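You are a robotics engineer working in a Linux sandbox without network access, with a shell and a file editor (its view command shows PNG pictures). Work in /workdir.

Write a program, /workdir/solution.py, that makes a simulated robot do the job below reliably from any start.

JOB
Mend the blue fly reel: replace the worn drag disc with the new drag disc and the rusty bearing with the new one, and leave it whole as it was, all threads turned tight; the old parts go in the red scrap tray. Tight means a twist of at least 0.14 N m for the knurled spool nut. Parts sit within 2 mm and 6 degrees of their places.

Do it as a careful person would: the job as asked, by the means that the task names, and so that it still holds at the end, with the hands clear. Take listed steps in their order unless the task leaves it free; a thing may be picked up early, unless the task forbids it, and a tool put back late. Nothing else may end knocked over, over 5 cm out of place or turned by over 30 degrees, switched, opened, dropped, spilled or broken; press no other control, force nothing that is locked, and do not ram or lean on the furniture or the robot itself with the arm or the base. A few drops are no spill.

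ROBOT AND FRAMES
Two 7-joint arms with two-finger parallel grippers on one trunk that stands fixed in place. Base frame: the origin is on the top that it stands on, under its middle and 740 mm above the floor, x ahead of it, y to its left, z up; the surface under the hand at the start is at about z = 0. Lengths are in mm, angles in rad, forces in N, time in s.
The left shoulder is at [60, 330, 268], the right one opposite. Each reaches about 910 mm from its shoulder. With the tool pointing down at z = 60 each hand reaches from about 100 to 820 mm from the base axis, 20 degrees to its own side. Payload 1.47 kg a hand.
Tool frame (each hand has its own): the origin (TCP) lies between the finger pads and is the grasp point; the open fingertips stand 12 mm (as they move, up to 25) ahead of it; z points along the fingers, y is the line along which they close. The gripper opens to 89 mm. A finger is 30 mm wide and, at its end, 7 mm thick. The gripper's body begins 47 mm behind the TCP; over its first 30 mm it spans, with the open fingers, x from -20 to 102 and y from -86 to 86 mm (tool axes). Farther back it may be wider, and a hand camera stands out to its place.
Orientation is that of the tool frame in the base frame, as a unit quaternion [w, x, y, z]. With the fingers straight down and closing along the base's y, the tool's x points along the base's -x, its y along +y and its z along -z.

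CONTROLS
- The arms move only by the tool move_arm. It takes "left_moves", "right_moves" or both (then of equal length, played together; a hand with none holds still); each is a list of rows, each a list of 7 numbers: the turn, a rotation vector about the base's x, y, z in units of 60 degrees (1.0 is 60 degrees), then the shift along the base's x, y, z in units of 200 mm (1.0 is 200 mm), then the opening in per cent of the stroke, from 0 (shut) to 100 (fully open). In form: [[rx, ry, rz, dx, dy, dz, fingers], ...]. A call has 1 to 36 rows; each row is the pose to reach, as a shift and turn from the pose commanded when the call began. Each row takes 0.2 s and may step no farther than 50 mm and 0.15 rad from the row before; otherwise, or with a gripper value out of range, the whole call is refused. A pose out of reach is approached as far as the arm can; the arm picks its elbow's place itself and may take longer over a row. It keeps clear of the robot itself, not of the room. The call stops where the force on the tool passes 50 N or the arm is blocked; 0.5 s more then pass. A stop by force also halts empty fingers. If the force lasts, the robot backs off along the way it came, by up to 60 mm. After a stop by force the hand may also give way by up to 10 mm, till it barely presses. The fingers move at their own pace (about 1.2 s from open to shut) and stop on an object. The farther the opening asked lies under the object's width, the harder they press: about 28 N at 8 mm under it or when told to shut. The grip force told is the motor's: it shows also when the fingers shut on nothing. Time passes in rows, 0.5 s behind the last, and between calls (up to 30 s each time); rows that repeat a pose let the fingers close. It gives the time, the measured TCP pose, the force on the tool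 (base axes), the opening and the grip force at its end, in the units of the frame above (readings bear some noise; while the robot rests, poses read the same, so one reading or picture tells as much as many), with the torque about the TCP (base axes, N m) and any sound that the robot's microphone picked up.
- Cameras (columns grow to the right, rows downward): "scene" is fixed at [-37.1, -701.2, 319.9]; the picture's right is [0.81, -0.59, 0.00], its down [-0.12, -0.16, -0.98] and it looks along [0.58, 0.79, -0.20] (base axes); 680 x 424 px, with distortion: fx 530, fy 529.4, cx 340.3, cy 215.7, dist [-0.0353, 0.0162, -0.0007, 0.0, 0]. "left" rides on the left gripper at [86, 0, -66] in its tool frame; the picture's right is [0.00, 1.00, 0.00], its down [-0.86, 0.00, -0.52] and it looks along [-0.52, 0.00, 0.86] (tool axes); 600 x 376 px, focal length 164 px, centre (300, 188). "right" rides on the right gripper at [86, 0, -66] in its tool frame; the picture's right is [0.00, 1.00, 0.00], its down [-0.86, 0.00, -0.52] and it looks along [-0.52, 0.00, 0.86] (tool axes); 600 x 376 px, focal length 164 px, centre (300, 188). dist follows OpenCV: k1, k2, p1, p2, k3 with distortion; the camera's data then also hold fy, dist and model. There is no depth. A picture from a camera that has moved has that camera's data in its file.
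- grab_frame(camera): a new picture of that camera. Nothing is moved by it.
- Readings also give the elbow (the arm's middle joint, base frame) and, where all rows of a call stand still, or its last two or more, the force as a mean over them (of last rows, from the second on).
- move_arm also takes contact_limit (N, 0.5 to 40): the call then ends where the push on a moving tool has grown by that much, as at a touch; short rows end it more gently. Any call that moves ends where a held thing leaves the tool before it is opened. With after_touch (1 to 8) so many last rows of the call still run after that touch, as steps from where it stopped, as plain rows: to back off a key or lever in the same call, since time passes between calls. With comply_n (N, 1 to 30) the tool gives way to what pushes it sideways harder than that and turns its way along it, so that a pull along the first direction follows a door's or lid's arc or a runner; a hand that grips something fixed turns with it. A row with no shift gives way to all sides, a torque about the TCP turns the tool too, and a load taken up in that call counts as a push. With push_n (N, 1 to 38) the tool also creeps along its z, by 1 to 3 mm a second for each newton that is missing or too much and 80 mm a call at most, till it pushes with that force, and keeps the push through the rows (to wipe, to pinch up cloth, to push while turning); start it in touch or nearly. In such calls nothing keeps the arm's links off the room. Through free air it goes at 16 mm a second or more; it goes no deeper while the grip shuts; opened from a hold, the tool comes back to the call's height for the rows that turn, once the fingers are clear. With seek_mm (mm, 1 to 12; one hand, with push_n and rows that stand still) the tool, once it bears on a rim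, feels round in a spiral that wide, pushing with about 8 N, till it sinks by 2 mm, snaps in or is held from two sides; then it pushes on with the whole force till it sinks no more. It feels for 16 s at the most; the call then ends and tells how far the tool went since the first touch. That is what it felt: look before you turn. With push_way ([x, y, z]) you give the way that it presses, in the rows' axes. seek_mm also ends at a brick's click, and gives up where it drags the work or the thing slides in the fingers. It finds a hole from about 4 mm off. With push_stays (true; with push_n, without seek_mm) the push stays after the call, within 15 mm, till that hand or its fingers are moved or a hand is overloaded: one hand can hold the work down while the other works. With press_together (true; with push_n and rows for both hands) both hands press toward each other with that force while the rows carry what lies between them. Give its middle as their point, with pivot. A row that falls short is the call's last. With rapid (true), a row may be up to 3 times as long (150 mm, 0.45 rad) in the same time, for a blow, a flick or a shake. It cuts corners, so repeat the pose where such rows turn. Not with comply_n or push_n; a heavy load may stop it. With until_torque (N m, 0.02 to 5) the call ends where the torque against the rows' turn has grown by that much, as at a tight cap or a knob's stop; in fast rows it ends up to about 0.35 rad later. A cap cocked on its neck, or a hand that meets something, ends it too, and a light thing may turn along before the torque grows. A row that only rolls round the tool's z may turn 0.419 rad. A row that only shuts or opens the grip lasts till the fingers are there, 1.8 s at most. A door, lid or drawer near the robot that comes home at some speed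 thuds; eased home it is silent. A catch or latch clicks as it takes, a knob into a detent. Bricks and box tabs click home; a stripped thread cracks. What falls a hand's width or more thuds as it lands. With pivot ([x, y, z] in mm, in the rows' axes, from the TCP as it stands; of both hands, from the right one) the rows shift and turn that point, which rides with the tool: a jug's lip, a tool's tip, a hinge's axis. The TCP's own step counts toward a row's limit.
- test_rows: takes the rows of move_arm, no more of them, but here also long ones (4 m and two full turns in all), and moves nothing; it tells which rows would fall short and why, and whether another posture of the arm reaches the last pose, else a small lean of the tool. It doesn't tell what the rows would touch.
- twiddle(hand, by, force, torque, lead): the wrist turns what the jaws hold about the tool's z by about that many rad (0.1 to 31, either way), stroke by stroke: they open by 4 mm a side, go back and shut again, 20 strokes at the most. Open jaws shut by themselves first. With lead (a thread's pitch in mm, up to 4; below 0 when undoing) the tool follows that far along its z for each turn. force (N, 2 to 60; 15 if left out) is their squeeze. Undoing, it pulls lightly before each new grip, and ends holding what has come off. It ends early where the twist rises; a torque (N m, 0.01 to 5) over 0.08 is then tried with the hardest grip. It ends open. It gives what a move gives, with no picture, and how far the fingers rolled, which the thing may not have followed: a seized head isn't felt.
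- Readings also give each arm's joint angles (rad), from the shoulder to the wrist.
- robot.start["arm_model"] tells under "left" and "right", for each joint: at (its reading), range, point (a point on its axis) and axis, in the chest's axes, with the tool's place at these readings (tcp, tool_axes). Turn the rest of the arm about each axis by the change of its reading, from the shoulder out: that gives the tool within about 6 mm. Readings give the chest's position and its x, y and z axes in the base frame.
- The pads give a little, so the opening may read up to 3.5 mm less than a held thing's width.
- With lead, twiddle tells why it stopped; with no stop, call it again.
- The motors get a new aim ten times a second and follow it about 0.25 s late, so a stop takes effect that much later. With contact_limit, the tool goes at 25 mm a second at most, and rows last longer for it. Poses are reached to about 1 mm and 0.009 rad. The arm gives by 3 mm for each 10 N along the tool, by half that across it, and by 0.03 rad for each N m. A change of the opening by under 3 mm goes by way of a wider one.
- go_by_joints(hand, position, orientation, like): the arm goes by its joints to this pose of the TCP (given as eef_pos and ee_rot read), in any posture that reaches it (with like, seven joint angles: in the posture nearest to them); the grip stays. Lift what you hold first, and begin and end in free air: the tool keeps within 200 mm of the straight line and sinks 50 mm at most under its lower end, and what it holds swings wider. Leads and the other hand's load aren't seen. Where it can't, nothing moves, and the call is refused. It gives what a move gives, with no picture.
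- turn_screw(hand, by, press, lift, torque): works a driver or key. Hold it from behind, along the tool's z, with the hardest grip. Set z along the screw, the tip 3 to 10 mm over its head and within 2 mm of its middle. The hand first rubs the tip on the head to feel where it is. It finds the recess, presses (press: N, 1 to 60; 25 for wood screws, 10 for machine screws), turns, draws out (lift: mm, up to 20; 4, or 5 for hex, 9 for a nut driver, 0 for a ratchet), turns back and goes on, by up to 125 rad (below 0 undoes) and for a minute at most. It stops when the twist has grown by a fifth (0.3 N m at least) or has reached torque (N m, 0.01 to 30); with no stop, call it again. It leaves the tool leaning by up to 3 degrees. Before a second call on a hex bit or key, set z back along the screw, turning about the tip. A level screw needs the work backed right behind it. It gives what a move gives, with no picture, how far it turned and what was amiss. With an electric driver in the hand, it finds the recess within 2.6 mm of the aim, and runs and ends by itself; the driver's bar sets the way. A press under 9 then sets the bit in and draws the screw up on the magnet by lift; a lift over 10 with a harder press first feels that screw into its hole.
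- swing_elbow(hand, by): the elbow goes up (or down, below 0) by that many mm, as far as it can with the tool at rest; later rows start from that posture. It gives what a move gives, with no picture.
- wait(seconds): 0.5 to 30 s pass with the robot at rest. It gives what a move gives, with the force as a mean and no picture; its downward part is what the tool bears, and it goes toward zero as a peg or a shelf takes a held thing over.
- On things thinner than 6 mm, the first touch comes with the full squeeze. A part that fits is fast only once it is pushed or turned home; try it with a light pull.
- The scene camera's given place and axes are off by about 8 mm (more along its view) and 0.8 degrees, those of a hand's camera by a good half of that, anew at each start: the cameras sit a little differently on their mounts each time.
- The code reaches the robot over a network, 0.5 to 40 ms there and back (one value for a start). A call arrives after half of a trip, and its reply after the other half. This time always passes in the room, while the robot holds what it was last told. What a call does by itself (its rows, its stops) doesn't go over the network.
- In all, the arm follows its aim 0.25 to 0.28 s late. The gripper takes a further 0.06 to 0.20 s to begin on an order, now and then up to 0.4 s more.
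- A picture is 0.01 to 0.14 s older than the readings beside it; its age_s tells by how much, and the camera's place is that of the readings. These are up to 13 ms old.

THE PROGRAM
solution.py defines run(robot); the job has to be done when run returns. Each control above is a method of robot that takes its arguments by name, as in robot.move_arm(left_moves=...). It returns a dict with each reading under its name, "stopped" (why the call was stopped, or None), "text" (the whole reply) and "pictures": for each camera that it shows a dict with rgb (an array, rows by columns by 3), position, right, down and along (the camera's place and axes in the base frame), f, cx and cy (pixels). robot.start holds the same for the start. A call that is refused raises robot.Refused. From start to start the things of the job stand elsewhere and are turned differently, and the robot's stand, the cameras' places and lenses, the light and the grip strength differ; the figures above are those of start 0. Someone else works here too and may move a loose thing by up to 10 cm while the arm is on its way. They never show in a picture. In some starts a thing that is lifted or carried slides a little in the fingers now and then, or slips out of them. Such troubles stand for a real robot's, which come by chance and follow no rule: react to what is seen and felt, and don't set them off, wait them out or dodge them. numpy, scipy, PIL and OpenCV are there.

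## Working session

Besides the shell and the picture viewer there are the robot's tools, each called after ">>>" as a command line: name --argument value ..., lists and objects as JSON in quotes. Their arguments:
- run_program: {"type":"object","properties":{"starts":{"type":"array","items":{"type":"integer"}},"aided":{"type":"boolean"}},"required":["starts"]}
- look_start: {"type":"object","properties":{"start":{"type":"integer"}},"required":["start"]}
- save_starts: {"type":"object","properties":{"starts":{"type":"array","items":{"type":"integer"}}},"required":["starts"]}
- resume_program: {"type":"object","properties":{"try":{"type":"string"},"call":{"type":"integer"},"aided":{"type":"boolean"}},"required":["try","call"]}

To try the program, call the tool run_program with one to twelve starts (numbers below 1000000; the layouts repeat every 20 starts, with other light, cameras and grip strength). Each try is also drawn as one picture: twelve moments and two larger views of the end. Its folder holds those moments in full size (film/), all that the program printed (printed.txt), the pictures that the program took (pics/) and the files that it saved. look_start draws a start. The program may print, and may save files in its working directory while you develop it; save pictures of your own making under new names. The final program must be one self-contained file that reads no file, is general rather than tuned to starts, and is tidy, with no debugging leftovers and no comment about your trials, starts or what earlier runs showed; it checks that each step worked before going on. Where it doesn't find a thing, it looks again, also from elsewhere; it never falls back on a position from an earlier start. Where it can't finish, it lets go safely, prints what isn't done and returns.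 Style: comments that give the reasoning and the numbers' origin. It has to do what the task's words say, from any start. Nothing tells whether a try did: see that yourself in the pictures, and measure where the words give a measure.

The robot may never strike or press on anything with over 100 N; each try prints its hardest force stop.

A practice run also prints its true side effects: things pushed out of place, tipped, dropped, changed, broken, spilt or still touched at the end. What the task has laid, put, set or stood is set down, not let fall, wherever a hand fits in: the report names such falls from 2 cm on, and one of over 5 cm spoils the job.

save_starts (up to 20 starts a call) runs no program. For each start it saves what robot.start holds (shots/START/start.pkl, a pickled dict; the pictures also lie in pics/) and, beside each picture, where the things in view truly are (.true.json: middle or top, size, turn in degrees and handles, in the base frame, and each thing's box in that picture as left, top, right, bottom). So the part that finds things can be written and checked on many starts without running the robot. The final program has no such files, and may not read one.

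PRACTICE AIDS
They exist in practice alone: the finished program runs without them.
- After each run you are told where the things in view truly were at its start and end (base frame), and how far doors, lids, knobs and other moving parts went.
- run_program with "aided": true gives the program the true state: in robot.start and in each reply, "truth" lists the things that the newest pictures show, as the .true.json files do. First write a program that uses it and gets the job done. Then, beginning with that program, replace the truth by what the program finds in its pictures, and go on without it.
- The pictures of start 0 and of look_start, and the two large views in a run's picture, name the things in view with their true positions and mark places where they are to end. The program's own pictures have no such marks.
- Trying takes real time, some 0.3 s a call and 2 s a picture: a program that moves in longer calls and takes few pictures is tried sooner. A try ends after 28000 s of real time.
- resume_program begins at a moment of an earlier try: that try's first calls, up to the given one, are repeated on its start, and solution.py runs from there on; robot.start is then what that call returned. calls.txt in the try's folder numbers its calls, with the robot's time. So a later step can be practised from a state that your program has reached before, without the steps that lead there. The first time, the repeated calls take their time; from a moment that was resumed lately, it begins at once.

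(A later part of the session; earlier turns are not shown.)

```bash
cd /workdir; dev/rl 038.344 038.346 038.352 | grep -v " n1 "; grep -h "leant on\|blocked\|passed 50\|force on" runs/038*/log.txt | sed -E 's/el \[[^]]*\] j \[[^]]*\]//' | cut -c1-220
```

```text
== 038.344
74 !! lay_aside ('the spool has left the fingers')
103  L 0 n6 m 0.48 [186,-3.8,15.7] tilt 1 dir 172 TRUE [186,-4,24] t0 err 1.8
260 DROP new bearing at d=46 ('-> d=29',[291,-28,36],[22,49],'tilt',126)
289  L 1 n6 m 0.25 [291.5,-27.1,35.1] tilt 129 dir 78 TRUE [291,-28,36] t126 err 1.6
293 GRIP #0 m -78 (best -78) [292.1,-24.3,62.8] h-102 rel -45 lean -20 -> 30 w22 clear 0.9
333  L 2 n6 m 0.47 [216.8,-127.7,6] tilt 21 dir 0 TRUE [216,-128,4] t180 err 2.4
380 DROP spool at d=57 ('-> d=188',[120,-61,17],[-20,54],'tilt',168)
407  L 3 n6 m 0.53 [118.5,-62.3,26.7] tilt 169 dir 55 TRUE [120,-61,17] t168 err 0.5
435  L 4 n6 m 0.78 [119.3,-62.7,26.6] tilt 168 dir 65 TRUE [120,-61,17] t168 err 0.3
438 GRIP #0 m -80 (best -80) [143.4,-88.6,52.8] h35 rel 114 lean -40 -> 66 w20 clear 7.7
441 !! salvage ('met something on their way down')
470  L 5 n6 m 0.77 [119.3,-62.9,26.5] tilt 167 dir 64 TRUE [120,-61,17] t168 err 0.4
473 GRIP #0 m -101 (best -101) [151.7,-76.2,54.7] h64 rel 141 lean -40 -> 66 w20 clear 20.4
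514  L 6 n6 m 0.77 [145.6,-79.1,26.3] tilt 168 dir -116 TRUE [145,-81,17] t168 err 0.6
521 GRIP #0 m -95 (best -95) [168.2,-51,42.2] h-206 rel -132 lean 50 -> -42 w20 clear 13.7
532 !! salvage ('the spool has left the fingers')
559  L 7 n6 m 0.82 [198.3,-80.8,25.9] tilt 165 dir -48 TRUE [200,-83,17] t167 err 0.8
563 GRIP #0 m -78 (best -78) [221.2,-53.9,52.1] h-33 rel 35 lean -40 -> 66 w20 clear 9.3
603  L 8 n6 m 0.80 [143.3,-19.8,27.3] tilt 169 dir 50 TRUE [144,-19,17] t168 err 1
606 GRIP #0 m -87 (best -87) [127,11.3,57.7] h35 rel 113 lean -40 -> 66 w20 clear 28.9
615 !! salvage ('the spool has left the fingers')
644  L 9 n6 m 0.90 [214,-100.6,26.4] tilt 167 dir -3 TRUE [216,-101,17] t168 err 0.5
672  L 10 n6 m 0.82 [214,-100.7,25.8] tilt 170 dir -6 TRUE [216,-101,17] t168 err 1.1
676 GRIP #0 m -72 (best -72) [206.2,-135.1,52] h-21 rel 52 lean -40 -> 66 w20 clear 23.1
717  L 11 n6 m 0.21 [134.3,-84.9,46.7] tilt 76 dir 138 TRUE [127,-79,48] t76 err 1.2
722 GRIP #0 m -56 (best -56) [111.6,-64.6,73.3] h-42 rel 41 lean 0 -> -44 w25 clear 14.1
724 !! salvage ('met something on their way down')
752  L 12 n6 m 0.18 [133.8,-84.5,46.1] tilt 75 dir 136 TRUE [127,-79,48] t76 err 1.3
756 GRIP #0 m -92 (best -92) [109.6,-61.6,70.1] h-44 rel 39 lean 0 -> -44 w25 clear 11.2
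758 !! salvage ('met something on their way down')
786  L 13 n6 m 0.20 [134.1,-84.6,47.4] tilt 75 dir 137 TRUE [127,-79,48] t76 err 2.2
790 GRIP #0 m -117 (best -117) [109.8,-61.7,71.3] h-43 rel 39 lean 0 -> -44 w25 clear 11.2
792 !! salvage ('met something on their way down')
== 038.346
145 !! lay_aside ('the clutch plate has left the fingers')
178  L 0 n6 m 0.08 [168.9,106.2,47.8] tilt 31 dir -179 TRUE [169,104,39] t14 err 12.8
240  L 8 n6 m 0.09 [173.3,98.3,51.1] tilt 27 dir 172 TRUE [169,104,39] t14 err 16.9
274  L 9 n6 m 0.07 [186.1,111,58.1] tilt 156 dir -4 TRUE [169,104,39] t14 err 25.2
302  L 10 n6 m 0.07 [177.9,97.8,58.1] tilt 152 dir -21 TRUE [169,104,39] t14 err 20
305 GRIP #0 m -30 (best -30) [167.3,99.2,71.6] h172 rel 96 lean 0 -> 28 w47 clear 1.7
311 !! salvage ('did not close on the clutch plate')
339  L 11 n6 m 0.05 [167.6,134.3,67.3] tilt 84 dir -90 TRUE [169,104,39] t14 err 38.9
401  L 19 n6 m 0.05 [173.3,136.6,57.5] tilt 108 dir -52 TRUE [169,104,39] t14 err 34.7
429  L 20 n6 m 0.05 [208.6,100.8,52.9] tilt 4 dir 42 TRUE [169,104,39] t14 err 43.9
460  L 21 n6 m 0.08 [153,-231.6,16.1] tilt 5 dir 98 TRUE [169,104,39] t14 err 336.2
490  L 22 n6 m 0.10 [204.5,96.4,51.4] tilt 1 dir -132 TRUE [169,104,39] t14 err 39.9
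499 GRIP #0 m -25 (best -25) [204.5,96.4,71.8] h48 rel -24 lean 0 -> 0 w47 clear 2
504 !! salvage ('did not close on the clutch plate')
532  L 23 n6 m 0.05 [176.4,131.9,66.1] tilt 84 dir -103 TRUE [169,104,39] t14 err 36.9
593  L 31 n6 m 0.06 [168.4,126.7,61.2] tilt 93 dir -94 TRUE [169,104,39] t14 err 28.7
629  L 32 n6 m 0.05 [174,134.8,63.5] tilt 77 dir -102 TRUE [169,104,39] t14 err 37.2
== 038.352
257 DROP clutch plate at d=47 ('-> d=47',[276,-12,58],[52,63],'tilt',0)
284  L 0 n6 m 0.55 [276,-11.8,52.9] tilt 1 dir -6 TRUE [276,-12,58] t0 err 0.9
287 GRIP #0 m -0 (best -0) [276,-11.8,66.4] h174 rel 119 lean 0 -> 0 w47 clear 3.5
330  L 1 n6 m 0.78 [359.3,100,1.2] tilt 1 dir -28 TRUE [360,100,6] t0 err 0.9
380 DROP new bearing at d=18 ('-> d=36',[274,-73,33],[25,41],'tilt',26)
408  L 2 n6 m 0.26 [272.8,-71.6,33.9] tilt 17 dir -28 TRUE [274,-73,33] t26 err 2.1
426 DROP clutch plate at d=15 ('-> d=28',[264,-27,43],[25,60],'tilt',158)
426 !! lay_aside ('the clutch plate has left the fingers')
453  L 3 n6 m 0.49 [263.5,-27.3,46.1] tilt 161 dir 60 TRUE [264,-27,43] t158 err 1.3
456 GRIP #0 m -80 (best -80) [254.6,-11.7,59] h120 rel 61 lean -30 -> 66 w47 clear 1
463 !! salvage ('did not close on the clutch plate')
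492  L 4 n6 m 0.43 [272.8,-34.5,45.1] tilt 154 dir 30 TRUE [275,-34,42] t152 err 1.1
496 GRIP #0 m -136 (best -136) [263.6,-39.8,70.4] h30 rel -25 lean -10 -> 66 w47 clear 0.7
539  L 5 n6 m 0.76 [339.2,-146.6,11] tilt 171 dir 94 TRUE [340,-147,7] t170 err 1.4
543 GRIP #0 m -55 (best -55) [343,-158,26] h109 rel 77 lean 66 -> -44 w47 clear 3.2
564 !! salvage ('the right hand was held up on its way')
634 !! pick ('no hand gets over the clutch plate')
663  L 6 n6 m 0.78 [364.9,79.1,9.5] tilt 180 dir -113 TRUE [366,79,6] t180 err 1.3
666 GRIP #0 m -77 (best -77) [364.6,79.9,28.8] h112 rel 59 lean -30 -> 62 w47 clear 1.9
678 !! salvage ('the clutch plate has left the fingers')
705  L 7 n6 m 0.85 [325.6,64.4,9.7] tilt 179 dir -73 TRUE [327,64,6] t180 err 1.6
733  L 8 n6 m 0.79 [326.1,64.4,9.5] tilt 179 dir 142 TRUE [327,64,6] t180 err 1.3
741 GRIP #0 m -80 (best -80) [329.2,66.7,32.6] h37 rel -18 lean -40 -> 66 w47 clear 2.2
749 !! salvage ('the clutch plate has left the fingers')
778  L 9 n6 m 0.84 [358.6,56.1,9.2] tilt 178 dir -34 TRUE [360,55,6] t180 err 1.9
806  L 10 n6 m 0.79 [359,55.8,9.6] tilt 178 dir 133 TRUE [360,55,6] t180 err 1.5
811 GRIP #0 m -76 (best -76) [359.9,51.7,28.4] h-77 rel -129 lean -40 -> 66 w47 clear 1.6
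855  L 11 n6 m 0.73 [399.7,-150.5,1.3] tilt 2 dir 78 TRUE [400,-151,6] t0 err 0.8
870 !! lay_aside ('the clutch plate has left the fingers')
[62 282]   . move_arm r right_m=18 contact=3 [350.7, -141.8, 28.9] h-180 F [0.3, -0.6, -0.5] g 27.1  stopped in row 6 (right hand): the force on the tool changed by as much as was asked; the commanded pose now lies on th
[85 316]   . move_arm r right_m=18 contact=3 [210.0, 0.7, 54.7] h90 F [-0.1, -0.3, 0.6] g 24.8  stopped in row 6 (right hand): the force on the tool changed by as much as was asked; the commanded pose now lies on the row
[113 362]   . move_arm l left_mo=17 contact=3 [449.1, 264.7, 30.6] h0 F [-0.8, 0.1, 0.7] g 21.1  stopped in row 5 (left hand): the force on the tool changed by as much as was asked; the commanded pose now lies on the row
[136 398]   . move_arm r right_m=18 contact=3 [280.4, 150.1, 30.7] h15 F [-0.1, 0.4, 0.0] g 18.5  stopped in row 6 (right hand): the force on the tool changed by as much as was asked; the commanded pose now lies on the r
[164 449]   . move_arm l left_mo=17 contact=3 [450.4, 317.3, 28.2] h-2 F [0.6, 0.4, 0.7] g 49.5  stopped in row 6 (left hand): the force on the tool changed by as much as was asked; the commanded pose now lies on the row
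[269 621]   . move_arm r right_m=20 contact=3 [280.1, 149.9, 27.7] h-152 F [0.1, -0.6, 0.3] g 46.7  stopped in row 11 (right hand): the force on the tool changed by as much as was asked; the commanded pose now lies on th
[394 830]   . move_arm r right_m=20 contact=3 [420.3, -139.8, 24.7] h113 F [-0.8, 0.8, 0.2] g 21.3  stopped in row 9 (right hand): the force on the tool changed by as much as was asked; the commanded pose now lies on the
[543 1114]   . move_arm r right_m=20 contact=3 [419.3, -189.9, 43.9] h107 F [0.1, 0.2, -0.8] g 18.1  stopped in row 11 (right hand): the force on the tool changed by as much as was asked; the commanded pose now lies on t
[59 281]   . move_arm r right_m=18 contact=3 [300.0, -139.4, 28.0] h-180 F [-1.0, 0.0, 0.1] g 27.9  stopped in row 6 (right hand): the force on the tool changed by as much as was asked; the commanded pose now lies on the
[78 310]   . move_arm r right_m=17 contact=3 [269.5, 160.5, 55.4] h90 F [-0.5, 0.2, 0.9] g 24.8  stopped in row 6 (right hand): the force on the tool changed by as much as was asked; the commanded pose now lies on the ro
[108 360]   . move_arm l left_mo=17 contact=3 [348.7, 266.5, 33.5] h-0 F [0.4, -0.1, 0.5] g 21.3  stopped in row 3 (left hand): the force on the tool changed by as much as was asked; the commanded pose now lies on the ro
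[131 394]   . move_arm l left_mo=18 contact=3 [310.6, -220.8, 29.8] h-60 F [-0.3, -0.1, 0.0] g 18.5  stopped in row 7 (left hand): the force on the tool changed by as much as was asked; the commanded pose now lies on the
[154 432]   . move_arm l left_mo=18 contact=3 [349.5, 317.4, 28.7] h-3 F [0.0, -0.6, 0.3] g 50.2  stopped in row 6 (left hand): the force on the tool changed by as much as was asked; the commanded pose now lies on the ro
[228 550]   . move_arm l left_mo=20 contact=3 [240.4, -130.4, 23.0] h-97 F [0.3, 0.4, 0.2] g 49.5  stopped in row 11 (left hand): the force on the tool changed by as much as was asked; the commanded pose now lies on the 
[345 736]   . move_arm l left_mo=20 contact=3 [180.1, -150.0, 26.0] h-105 F [-0.2, 0.0, 0.8] g 49.6  stopped in row 10 (left hand): the force on the tool changed by as much as was asked; the commanded pose now lies on th
[466 928]   . move_arm l left_mo=20 contact=3 [240.2, -130.6, 35.0] h-69 F [-0.3, 0.5, -0.9] g 47.0  stopped in row 11 (left hand): the force on the tool changed by as much as was asked; the commanded pose now lies on th
[596 1158]   . move_arm r right_m=11 contact=4 [140.1, 70.5, 41.4] h-138 F [-0.2, 0.3, -0.1] g 21.9  stopped in row 11 (right hand): the force on the tool changed by as much as was asked; the commanded pose now lies on t
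[602 1176]   . move_arm r right_m=18 contact=3 [140.3, 68.9, 29.4] h150 F [0.9, 0.4, -0.1] g 21.3  stopped in row 7 (right hand): the force on the tool changed by as much as was asked; the commanded pose now lies on the 
[700 1324]   . move_arm r right_m=20 contact=3 [240.5, -129.0, 24.5] h106 F [-0.5, 0.7, -0.2] g 21.2  stopped in row 10 (right hand): the force on the tool changed by as much as was asked; the commanded pose now lies on 
[109 362]   . move_arm l left_mo=20 contact=3 [409.6, 220.0, 25.4] h-103 F [0.1, 0.5, 0.8] g 27.7  stopped in row 11 (left hand): the force on the tool changed by as much as was asked; the commanded pose now lies on the 
[158 475]   . move_arm l left_mo=20 contact=3 [299.9, 39.4, 29.1] h-165 F [-0.3, -0.5, 0.9] g 26.9  stopped in row 9 (left hand): the force on the tool changed by as much as was asked; the commanded pose now lies on the 
[209 577]   . move_arm l left_mo=20 contact=3 [410.0, 219.9, 28.5] h69 F [-1.5, 0.0, 0.9] g 26.8  stopped in row 11 (left hand): the force on the tool changed by as much as was asked; the commanded pose now lies on the r
[333 817]   . move_arm l left_mo=20 contact=3 [250.2, 60.2, 48.3] h-141 F [0.3, 0.7, -0.3] g 21.7  stopped in row 10 (left hand): the force on the tool changed by as much as was asked; the commanded pose now lies on the 
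[385 926]   . move_arm l left_mo=20 contact=3 [250.2, 60.0, 58.6] h-141 F [0.1, 0.2, -0.2] g 24.2  stopped in row 9 (left hand): the force on the tool changed by as much as was asked; the commanded pose now lies on the r
[474 1079]   . move_arm l left_mo=20 contact=3 [270.7, -239.6, 25.4] h-98 F [0.2, -0.8, 0.2] g 21.7  stopped in row 12 (left hand): the force on the tool changed by as much as was asked; the commanded pose now lies on th
[526 1163]   . move_arm r right_m=18 contact=3 [298.3, 165.7, 30.4] h0 F [0.5, 0.0, 0.7] g 22.1  stopped in row 7 (right hand): the force on the tool changed by as much as was asked; the commanded pose now lies on the ro
[595 1281]   . move_arm l left_mo=20 contact=3 [279.7, -250.1, 29.7] h-69 F [-0.1, 0.0, 0.7] g 19.0  stopped in row 11 (left hand): the force on the tool changed by as much as was asked; the commanded pose now lies on th
[710 1470]   . move_arm l left_mo=7 contact=15 [174.2, 7.0, 39.6] h-128 F [-0.3, 0.3, 4.7] g 38.2  stopped in row 1 (left hand): the force on the tool changed by as much as was asked; the commanded pose now lies on the r
[754 1552]   . move_arm l left_mo=20 contact=3 [410.0, 300.0, 26.0] h-119 F [-0.4, -1.2, 1.2] g 49.6  stopped in row 10 (left hand): the force on the tool changed by as much as was asked; the commanded pose now lies on t
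[807 1640]   . move_arm l left_mo=20 contact=3 [410.9, 300.8, 27.4] h-119 F [-0.1, 0.1, 0.1] g 50.0  stopped in row 9 (left hand): the force on the tool changed by as much as was asked; the commanded pose now lies on the
[855 1725]   . move_arm l left_mo=20 contact=3 [409.9, 300.1, 28.8] h53 F [-0.7, -0.3, 0.6] g 50.2  stopped in row 10 (left hand): the force on the tool changed by as much as was asked; the commanded pose now lies on the
[909 1810]   . move_arm l left_mo=18 contact=3 [301.1, 216.7, 28.7] h0 F [0.0, -0.6, -0.3] g 49.9  stopped in row 6 (left hand): the force on the tool changed by as much as was asked; the commanded pose now lies on the r
[943 1869]   . move_arm r right_m=18 contact=3 [360.8, -450.5, 28.1] h-22 F [-0.1, 0.1, 0.9] g 49.1  stopped in row 6 (right hand): the force on the tool changed by as much as was asked; the commanded pose now lies on th
[1058 2063]   . move_arm r right_m=20 contact=3 [360.7, -450.3, 23.2] h65 F [0.8, 0.3, -0.1] g 49.4  stopped in row 9 (right hand): the force on the tool changed by as much as was asked; the commanded pose now lies on th
[1109 2156]   . move_arm r right_m=20 contact=3 [359.4, -450.7, 32.2] h-108 F [0.6, -1.1, 0.2] g 49.3  stopped in row 10 (right hand): the force on the tool changed by as much as was asked; the commanded pose now lies on
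[1329 2500]   . move_arm l left_mo=20 contact=3 [280.3, -249.0, 23.4] h-98 F [-0.9, 0.5, 1.0] g 47.7  stopped in row 11 (left hand): the force on the tool changed by as much as was asked; the commanded pose now lies on t
[1430 2737]   . move_arm r right_m=18 contact=3 [320.3, 10.8, 31.8] h75 F [0.4, -0.4, -0.5] g 21.3  stopped in row 4 (right hand): the force on the tool changed by as much as was asked; the commanded pose now lies on the
[1535 2921]   . move_arm l left_mo=20 contact=3 [270.0, -240.3, 29.9] h45 F [-0.1, 0.5, 0.4] g 21.9  stopped in row 9 (left hand): the force on the tool changed by as much as was asked; the commanded pose now lies on the
[1760 3310]   . move_arm l left_mo=20 contact=3 [300.2, 39.9, 26.3] h64 F [0.0, -0.1, 0.3] g 27.3  stopped in row 10 (left hand): the force on the tool changed by as much as was asked; the commanded pose now lies on the 
[75 412]   . move_arm l left_mo=17 contact=3 [159.3, 129.8, 28.4] h0 F [-0.2, 0.1, -0.2] g 26.9  stopped in row 5 (left hand): the force on the tool changed by as much as was asked; the commanded pose now lies on the row
< truncated lines 123-164 >
...ontact=3 [410.2, -459.3, 23.0] h66 F [0.6, -1.0, 0.6] g 50.0  stopped in row 11 (right hand): the force on the tool changed by as much as was asked; the commanded pose now lies on th
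[758 1635]   . move_arm r right_m=20 contact=3 [351.3, 39.9, 27.3] h81 F [-0.1, 0.8, 0.7] g 49.3  stopped in row 11 (right hand): the force on the tool changed by as much as was asked; the commanded pose now lies on the 
[854 1826]   . move_arm l left_mo=20 contact=3 [390.9, 340.0, 25.5] h-141 F [-0.5, -0.5, 1.0] g 49.7  stopped in row 11 (left hand): the force on the tool changed by as much as was asked; the commanded pose now lies on t
[900 1910]   . move_arm l left_mo=20 contact=3 [389.6, 340.1, 29.3] h-27 F [0.6, -0.6, 0.3] g 50.3  stopped in row 10 (left hand): the force on the tool changed by as much as was asked; the commanded pose now lies on the
[950 1987]   . move_arm l left_mo=17 contact=3 [350.1, 217.1, 27.1] h-0 F [-0.1, 0.0, 0.7] g 49.6  stopped in row 7 (left hand): the force on the tool changed by as much as was asked; the commanded pose now lies on the r
[1023 2099]   . move_arm l left_mo=3 contact=5 [247.6, -95.9, 62.7] h22 F [1.6, 3.0, 1.0] g 38.5  stopped in row 3 (left hand): the force on the tool changed by as much as was asked; the commanded pose now lies on the ro
[1108 2235]   . move_arm l left_mo=20 contact=3 [139.8, -90.8, 67.3] h-108 F [-0.6, -0.2, 0.5] g 9.3  stopped in row 9 (left hand): the force on the tool changed by as much as was asked; the commanded pose now lies on th
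[1155 2341]   . move_arm l left_mo=20 contact=3 [390.5, 339.4, 27.9] h-141 F [-0.6, 1.1, -0.3] g 50.0  stopped in row 11 (left hand): the force on the tool changed by as much as was asked; the commanded pose now lies on 
[1251 2492]   . move_arm l left_mo=20 contact=3 [149.6, 19.7, 23.0] h12 F [0.2, 0.5, -0.2] g 49.7  stopped in row 10 (left hand): the force on the tool changed by as much as was asked; the commanded pose now lies on the 
[1371 2702]   . move_arm l left_mo=20 contact=3 [140.6, 79.6, 24.0] h-44 F [-0.8, -0.4, 0.1] g 47.0  stopped in row 10 (left hand): the force on the tool changed by as much as was asked; the commanded pose now lies on th
[1562 3028]   . move_arm l left_mo=20 contact=3 [170.3, 19.5, 31.3] h-156 F [0.1, 0.5, -0.4] g 22.4  stopped in row 9 (left hand): the force on the tool changed by as much as was asked; the commanded pose now lies on the
[1675 3216]   . move_arm l left_mo=20 contact=3 [250.1, 59.3, 58.7] h-169 F [0.2, -0.6, 0.6] g 23.9  stopped in row 10 (left hand): the force on the tool changed by as much as was asked; the commanded pose now lies on th
[1798 3423]   . move_arm l left_mo=20 contact=3 [169.9, 19.9, 28.6] h15 F [-0.6, 0.3, 0.7] g 27.4  stopped in row 10 (left hand): the force on the tool changed by as much as was asked; the commanded pose now lies on the 
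[1849 3537]   . move_arm l left_mo=20 contact=3 [349.4, 39.2, 30.0] h-160 F [-1.0, -0.2, 0.5] g 27.7  stopped in row 10 (left hand): the force on the tool changed by as much as was asked; the commanded pose now lies on t
[1893 3628]   . move_arm l left_mo=20 contact=3 [169.4, 19.2, 31.4] h16 F [0.4, -0.2, -0.5] g 26.9  stopped in row 9 (left hand): the force on the tool changed by as much as was asked; the commanded pose now lies on the 
[61 276]   . move_arm l left_mo=18 contact=3 [320.2, 80.4, 27.8] h75 F [-0.5, 0.0, 1.0] g 27.3  stopped in row 6 (left hand): the force on the tool changed by as much as was asked; the commanded pose now lies on the row'
[170 478]   . move_arm r right_m=20 contact=3 [220.3, 109.7, 36.9] h-146 F [0.3, -0.5, 0.8] g 18.0  stopped in row 15 (right hand): the force on the tool changed by as much as was asked; the commanded pose now lies on th
[304 730]   . move_arm r right_m=20 contact=3 [150.6, 70.9, 25.3] h77 F [0.4, 0.2, 0.4] g 21.9  stopped in row 11 (right hand): the force on the tool changed by as much as was asked; the commanded pose now lies on the ro
[355 808]   . move_arm r right_m=18 contact=3 [298.4, 217.6, 30.3] h-180 F [-0.4, -0.3, 0.6] g 21.8  stopped in row 6 (right hand): the force on the tool changed by as much as was asked; the commanded pose now lies on th
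[427 929]   . move_arm l left_mo=20 contact=3 [410.5, 169.8, 23.4] h-111 F [-0.7, 0.3, -0.3] g 47.2  stopped in row 10 (left hand): the force on the tool changed by as much as was asked; the commanded pose now lies on th
[520 1088]   . move_arm r right_m=20 contact=3 [340.0, 20.3, 23.1] h51 F [0.4, 0.8, 1.7] g 49.8  stopped in row 10 (right hand): the force on the tool changed by as much as was asked; the commanded pose now lies on the r
[579 1193]   . move_arm r right_m=17 contact=3 [297.7, 267.9, 28.4] h-180 F [0.0, 0.3, 0.1] g 50.0  stopped in row 6 (right hand): the force on the tool changed by as much as was asked; the commanded pose now lies on the
[660 1320]   . move_arm l left_mo=20 contact=3 [290.2, -200.0, 27.3] h-38 F [0.2, -0.1, 0.8] g 49.5  stopped in row 11 (left hand): the force on the tool changed by as much as was asked; the commanded pose now lies on th
[785 1538]   . move_arm l left_mo=20 contact=3 [410.6, 169.0, 23.2] h-111 F [-0.6, 1.0, -0.6] g 46.7  stopped in row 11 (left hand): the force on the tool changed by as much as was asked; the commanded pose now lies on t
[898 1715]   . move_arm l left_mo=20 contact=3 [289.8, -189.8, 26.2] h-66 F [-0.4, -0.1, 0.6] g 21.6  stopped in row 10 (left hand): the force on the tool changed by as much as was asked; the commanded pose now lies on t
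[1107 2106]   . move_arm l left_mo=17 contact=3 [290.1, -200.3, 59.9] h-75 F [0.0, 0.4, 0.0] g 24.9  stopped in row 5 (left hand): the force on the tool changed by as much as was asked; the commanded pose now lies on the
[1205 2258]   . move_arm l left_mo=20 contact=3 [290.3, -190.8, 25.2] h-66 F [-0.5, 0.1, 1.3] g 27.3  stopped in row 11 (left hand): the force on the tool changed by as much as was asked; the commanded pose now lies on t
[73 309]   . move_arm l left_mo=18 contact=3 [284.1, -190.1, 25.2] h30 F [0.0, 0.1, 0.5] g 26.7  stopped in row 9 (left hand): the force on the tool changed by as much as was asked; the commanded pose now lies on the row
[96 348]   . move_arm r right_m=18 contact=3 [249.3, 110.7, 56.5] h90 F [-0.3, -0.3, -1.1] g 24.8  stopped in row 7 (right hand): the force on the tool changed by as much as was asked; the commanded pose now lies on the 
[123 390]   . move_arm l left_mo=17 contact=3 [347.6, 217.0, 31.5] h0 F [1.0, 0.8, 0.8] g 21.2  stopped in row 5 (left hand): the force on the tool changed by as much as was asked; the commanded pose now lies on the row'
[143 421]   . move_arm l left_mo=18 contact=3 [360.0, 98.4, 30.6] h30 F [0.3, 0.8, -0.3] g 18.6  stopped in row 7 (left hand): the force on the tool changed by as much as was asked; the commanded pose now lies on the row
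[166 458]   . move_arm l left_mo=18 contact=3 [350.2, 268.8, 29.7] h-0 F [-0.2, 1.5, -0.1] g 49.7  stopped in row 6 (left hand): the force on the tool changed by as much as was asked; the commanded pose now lies on the r
[199 509]   . move_arm r right_m=18 contact=3 [149.5, 79.0, 27.2] h45 F [0.1, -0.2, -0.2] g 50.1  stopped in row 6 (right hand): the force on the tool changed by as much as was asked; the commanded pose now lies on the r
[298 670]   . move_arm r right_m=20 contact=3 [359.8, 99.7, 23.6] h169 F [0.8, -0.1, 0.3] g 46.9  stopped in row 10 (right hand): the force on the tool changed by as much as was asked; the commanded pose now lies on the 
[507 1020]   . move_arm r right_m=20 contact=3 [360.5, -198.2, 23.1] h109 F [-0.4, 0.2, 1.6] g 46.7  stopped in row 10 (right hand): the force on the tool changed by as much as was asked; the commanded pose now lies on t
[572 1152]   . move_arm r right_m=18 contact=3 [359.5, 100.0, 37.3] h105 F [-0.1, -0.1, 1.4] g 47.6  stopped in row 7 (right hand): the force on the tool changed by as much as was asked; the commanded pose now lies on th
[820 1581]   . move_arm r right_m=5 contact=15 [359.9, 51.7, 30.0] h-77 F [0.6, 0.6, -0.2] g 47.4  stopped in row 2 (right hand): the force on the tool passed its limit at 50 N (the readings are from after the stop); the
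[826 1599]   . move_arm r right_m=20 contact=3 [400.0, -149.4, 23.1] h-87 F [-0.8, 0.2, 0.3] g 47.4  stopped in row 11 (right hand): the force on the tool changed by as much as was asked; the commanded pose now lies on t
[828 1602]   . move_arm r right_m=5 contact=10 [402.3, -151.7, 24.1] h-87 F [1.2, -1.4, -0.1] g 55.2  stopped in row 2 (right hand): the force on the tool changed by as much as was asked; the commanded pose now lies on t
[60 276]   . move_arm r right_m=18 contact=3 [300.0, 39.9, 29.1] h-165 F [-0.7, -0.2, 0.2] g 27.1  stopped in row 5 (right hand): the force on the tool changed by as much as was asked; the commanded pose now lies on the 
[81 316]   . move_arm l left_mo=17 contact=3 [160.4, -79.8, 56.0] h-90 F [0.8, 0.6, -0.2] g 24.7  stopped in row 5 (left hand): the force on the tool changed by as much as was asked; the commanded pose now lies on the ro
[103 351]   . move_arm l left_mo=18 contact=3 [397.5, 165.9, 30.4] h-0 F [0.8, 0.4, -1.2] g 22.1  stopped in row 6 (left hand): the force on the tool changed by as much as was asked; the commanded pose now lies on the ro
[123 382]   . move_arm l left_mo=18 contact=3 [380.3, 49.7, 30.7] h30 F [0.0, 1.5, 0.9] g 18.9  stopped in row 6 (left hand): the force on the tool changed by as much as was asked; the commanded pose now lies on the row'
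[146 420]   . move_arm l left_mo=18 contact=3 [402.9, 217.1, 29.3] h0 F [0.0, 0.0, 0.3] g 50.0  stopped in row 6 (left hand): the force on the tool changed by as much as was asked; the commanded pose now lies on the row'
[247 590]   . move_arm r right_m=20 contact=3 [160.5, 60.1, 23.3] h-171 F [0.2, -0.4, 0.5] g 47.1  stopped in row 11 (right hand): the force on the tool changed by as much as was asked; the commanded pose now lies on the
[363 808]   . move_arm r right_m=20 contact=3 [230.6, 40.4, 29.3] h94 F [-0.3, -0.7, -0.1] g 22.2  stopped in row 8 (right hand): the force on the tool changed by as much as was asked; the commanded pose now lies on the 
[555 1208]   . move_arm r right_m=20 contact=3 [170.3, 10.4, 38.0] h-145 F [0.1, -0.1, -0.2] g 16.7  stopped in row 14 (right hand): the force on the tool changed by as much as was asked; the commanded pose now lies on t
[593 1297]   . move_arm r right_m=5 contact=6 [148.1, -44.4, 75.5] h-126 F [-1.3, -1.5, 4.0] g 31.5  stopped in row 5 (right hand): the force on the tool changed by as much as was asked; the commanded pose now lies on th
[635 1394]   . move_arm r right_m=20 contact=3 [170.3, 10.4, 74.2] h43 F [0.3, 0.8, -1.0] g 25.1  stopped in row 10 (right hand): the force on the tool changed by as much as was asked; the commanded pose now lies on the 
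[757 1593]   . move_arm r right_m=20 contact=3 [300.3, 39.5, 27.2] h86 F [0.2, 0.1, 0.1] g 26.7  stopped in row 11 (right hand): the force on the tool changed by as much as was asked; the commanded pose now lies on the r
[78 325]   . move_arm l left_mo=17 contact=3 [162.3, -78.8, 27.8] h-0 F [-1.0, 0.1, -0.7] g 27.2  stopped in row 5 (left hand): the force on the tool changed by as much as was asked; the commanded pose now lies on the ro
[306 720]   . move_arm l left_mo=17 contact=3 [300.0, 384.0, 31.2] h0 F [0.9, 0.2, 0.4] g 21.9  stopped in row 5 (left hand): the force on the tool changed by as much as was asked; the commanded pose now lies on the row'
[378 849]   . move_arm l left_mo=20 contact=3 [410.0, 299.4, 44.0] h-120 F [0.0, 0.7, 0.4] g 46.9  stopped in row 10 (left hand): the force on the tool changed by as much as was asked; the commanded pose now lies on the 
[509 1061]   . move_arm r right_m=20 contact=3 [270.3, -79.1, 24.4] h165 F [-0.2, 0.0, 1.1] g 49.9  stopped in row 11 (right hand): the force on the tool changed by as much as was asked; the commanded pose now lies on th
[630 1277]   . move_arm l left_mo=20 contact=3 [479.7, 369.4, 24.8] h-80 F [0.6, 0.7, 1.5] g 50.1  stopped in row 10 (left hand): the force on the tool changed by as much as was asked; the commanded pose now lies on the 
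[686 1367]   . move_arm l left_mo=18 contact=3 [297.1, 333.4, 27.0] h-0 F [0.0, -1.3, 1.0] g 49.5  stopped in row 7 (left hand): the force on the tool changed by as much as was asked; the commanded pose now lies on the r
[743 1475]   . move_arm l left_mo=20 contact=3 [421.5, 380.9, 28.7] h-107 F [0.0, 1.1, 0.4] g 49.3  stopped in row 8 (left hand): the force on the tool changed by as much as was asked; the commanded pose now lies on the 
[793 1568]   . move_arm l left_mo=20 contact=3 [270.7, -80.2, 27.1] h-178 F [-0.2, -0.6, 0.8] g 49.8  stopped in row 10 (left hand): the force on the tool changed by as much as was asked; the commanded pose now lies on t
[842 1685]   . move_arm l left_mo=20 contact=3 [480.4, 370.1, 23.0] h-80 F [-0.1, 0.0, 0.8] g 49.9  stopped in row 11 (left hand): the force on the tool changed by as much as was asked; the commanded pose now lies on the
[897 1776]   . move_arm l left_mo=20 contact=3 [479.8, 370.0, 23.0] h-81 F [0.2, -0.2, 0.9] g 50.1  stopped in row 10 (left hand): the force on the tool changed by as much as was asked; the commanded pose now lies on the
[948 1852]   . move_arm l left_mo=18 contact=3 [296.6, 333.3, 28.9] h0 F [0.4, 0.3, 1.0] g 50.0  stopped in row 7 (left hand): the force on the tool changed by as much as was asked; the commanded pose now lies on the row
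[1031 2005]   . move_arm r right_m=20 contact=3 [108.7, -120.3, 23.2] h-9 F [0.3, -0.1, 0.3] g 49.7  stopped in row 11 (right hand): the force on the tool changed by as much as was asked; the commanded pose now lies on t
[1166 2251]   . move_arm r right_m=5 contact=6 [190.3, 64.1, 71.8] h114 F [0.7, 0.5, -0.3] g 52.9  stopped in row 4 (right hand): the force on the tool changed by as much as was asked; the commanded pose now lies on the 
[1210 2331]   . move_arm r right_m=20 contact=3 [268.0, -79.9, 32.6] h-93 F [0.0, -0.4, 0.6] g 18.7  stopped in row 11 (right hand): the force on the tool changed by as much as was asked; the commanded pose now lies on t
[1299 2477]   . move_arm r right_m=20 contact=3 [269.7, -79.0, 24.5] h164 F [0.9, -0.2, 0.4] g 49.5  stopped in row 10 (right hand): the force on the tool changed by as much as was asked; the commanded pose now lies on t
[1345 2575]   . move_arm r right_m=20 contact=3 [111.1, -120.0, 24.2] h-9 F [0.1, 0.7, 0.9] g 49.0  stopped in row 9 (right hand): the force on the tool changed by as much as was asked; the commanded pose now lies on the
[1517 2905]   . move_arm l left_mo=20 contact=3 [400.4, 290.4, 23.9] h-121 F [0.5, -1.1, 0.3] g 22.0  stopped in row 11 (left hand): the force on the tool changed by as much as was asked; the commanded pose now lies on t
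[1754 3307]   . move_arm l left_mo=20 contact=3 [200.4, -90.5, 25.2] h-100 F [-0.4, 0.1, 0.7] g 28.0  stopped in row 12 (left hand): the force on the tool changed by as much as was asked; the commanded pose now lies on t
```

```bash
cd /workdir; dev/sg 038_start352 815 824 105 | grep " \. "; grep "^\[820 " runs/038_start352/log.txt | cut -c100-420; dev/sg 038_start352 672 678 120 | grep " \. "; dev/sg 038_start352 549 564 130 | grep " \. \|test"; dev/sg 038_start352 590 600 150 | grep -v ELB
```

```text
[815 1576]   . r n1 [359.7, 51.2, 41.9] h-77 F [0, -0.7, -0.2] g 52.8  
[816 1577]   . r n5 contact=6 [360.5, 50.5, 30.2] h-77 F [2.8, 0.7, 1.5] g 52.8  
[817 1578]   . r n1 [360.3, 51, 28.9] h-77 F [0.9, -0.9, 3.1] g 52.8  
[818 1579]   . r n1 [360.2, 51, 28.9] h-77 F [2, -1.5, 2.4] g 52.8  
[819 1580]   . r n1 [360.2, 51.1, 29] h-77 F [1.7, -1.1, 5.2] g 47.4  
[820 1581]   . r n5 contact=15 [359.9, 51.7, 30] h-77 F [0.6, 0.6, -0.2] g 47.4  STOP 2: the force on the
[821 1583]   . r n5 contact=15 [359.2, 50.2, 78.2] h-77 F [-0.5, 0, -0.5] g 47.4   stops so far: 1, the h
[823 1589]   . r n20 [357.8, -84.6, 122] h-82 F [0, -0.3, -0.7] g 47.4   stops so far: 1, the hardest at 
[824 1592]   . r n16 [400.3, -149.7, 121.7] h-87 F [0.8, 0.6, -0.8] g 47.4   stops so far: 1, the hardest
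l [219.0, -282.0, 513.0] j [0.1, 0.4, 0.7, 0.9] stopped in row 2 (right hand): the force on the tool passed its limit at 50 N (the readings are from after the stop); the commanded pose is now the measured one stops so far: 1, the hardest at 50 N
[672 1303]   . r n1 [364.8, 81.4, 29.6] h112 F [0.1, 0.1, 0.1] g 52.5  
[673 1303]   . r n1 [365.3, 80.4, 28.3] h112 F [-0.9, 0.2, 0.8] g 52.5  
[674 1304]   . r n1 [364.2, 79.8, 27.9] h112 F [0, -0.6, -0.1] g 52.5  
[675 1305]   . r n1 [364.2, 79.9, 28.1] h112 F [-0.4, 0, 0.2] g 47.2  
[676 1306]   . r n2 contact=15 [364.3, 81.4, 44.1] h112 F [-0.1, 0, -1.1] g 47.2  
[678 1311]   . r n20 [308.7, 5.9, 119.6] h68 F [-0.1, 0.9, -0.5] g 33.6  STOP 17: the held thing left the tool
[549 1109]   . r n1 [343, -158, 27.2] h108 F [-0.6, 0.6, -0.1] g 47.6  
[550 1111]   . r n4 contact=15 [343.2, -158.5, 61.4] h108 F [0, -0.6, -0.6] g 47.6  
[551 1112]   . swing_elbow r by=300 [344.1, -158.3, 61.1] h108 F [-0.2, -1.1, -0.8] g 47.6   right hand out of reach, approached a
[561 1119]   . r n20 [252.1, -213.5, 61.7] h116 F [-0.1, 0.3, 0.2] g 47.6  
[563 1125]   . r n20 [239.5, -75.3, 126.9] h104 F [-0.3, 0.9, -0.9] g 47.6   right hand out of reach, approached as far as the arm
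[591 1175]   . r n9 [378.2, 29.5, 229.7] h105 F [-0.1, 0.2, -0.1] g 32.3  
[593 1176]    sees spool nut [284, -189, 0] e[0.3, 0.8] | spool [248, 110, 0] e[-1.4, 0.3] | (unseen rusty bearing [348, 217, 8] t0) | clutch plate [3
[594 1178]   . r n1 [378.2, 29.6, 229.5] h105 F [-0.6, -0.2, 0.8] g 32.3  
[596 1183]   . r n18 [364.6, 79.9, 112] h-150 F [0, -0.4, 0.6] g 32.3  
[598 1184]    sees spool [248, 111, 0] e[-1.1, 0.8] | rusty bearing [346, 217, 4] e[-2, 0.1] | clutch plate [367, 82, 0] e[1.4, 3] TILT180 | worn drag
[599 1186]   . r n1 [364.6, 79.9, 112.2] h-150 F [0.7, 0.1, 0.3] g 32.3  
```

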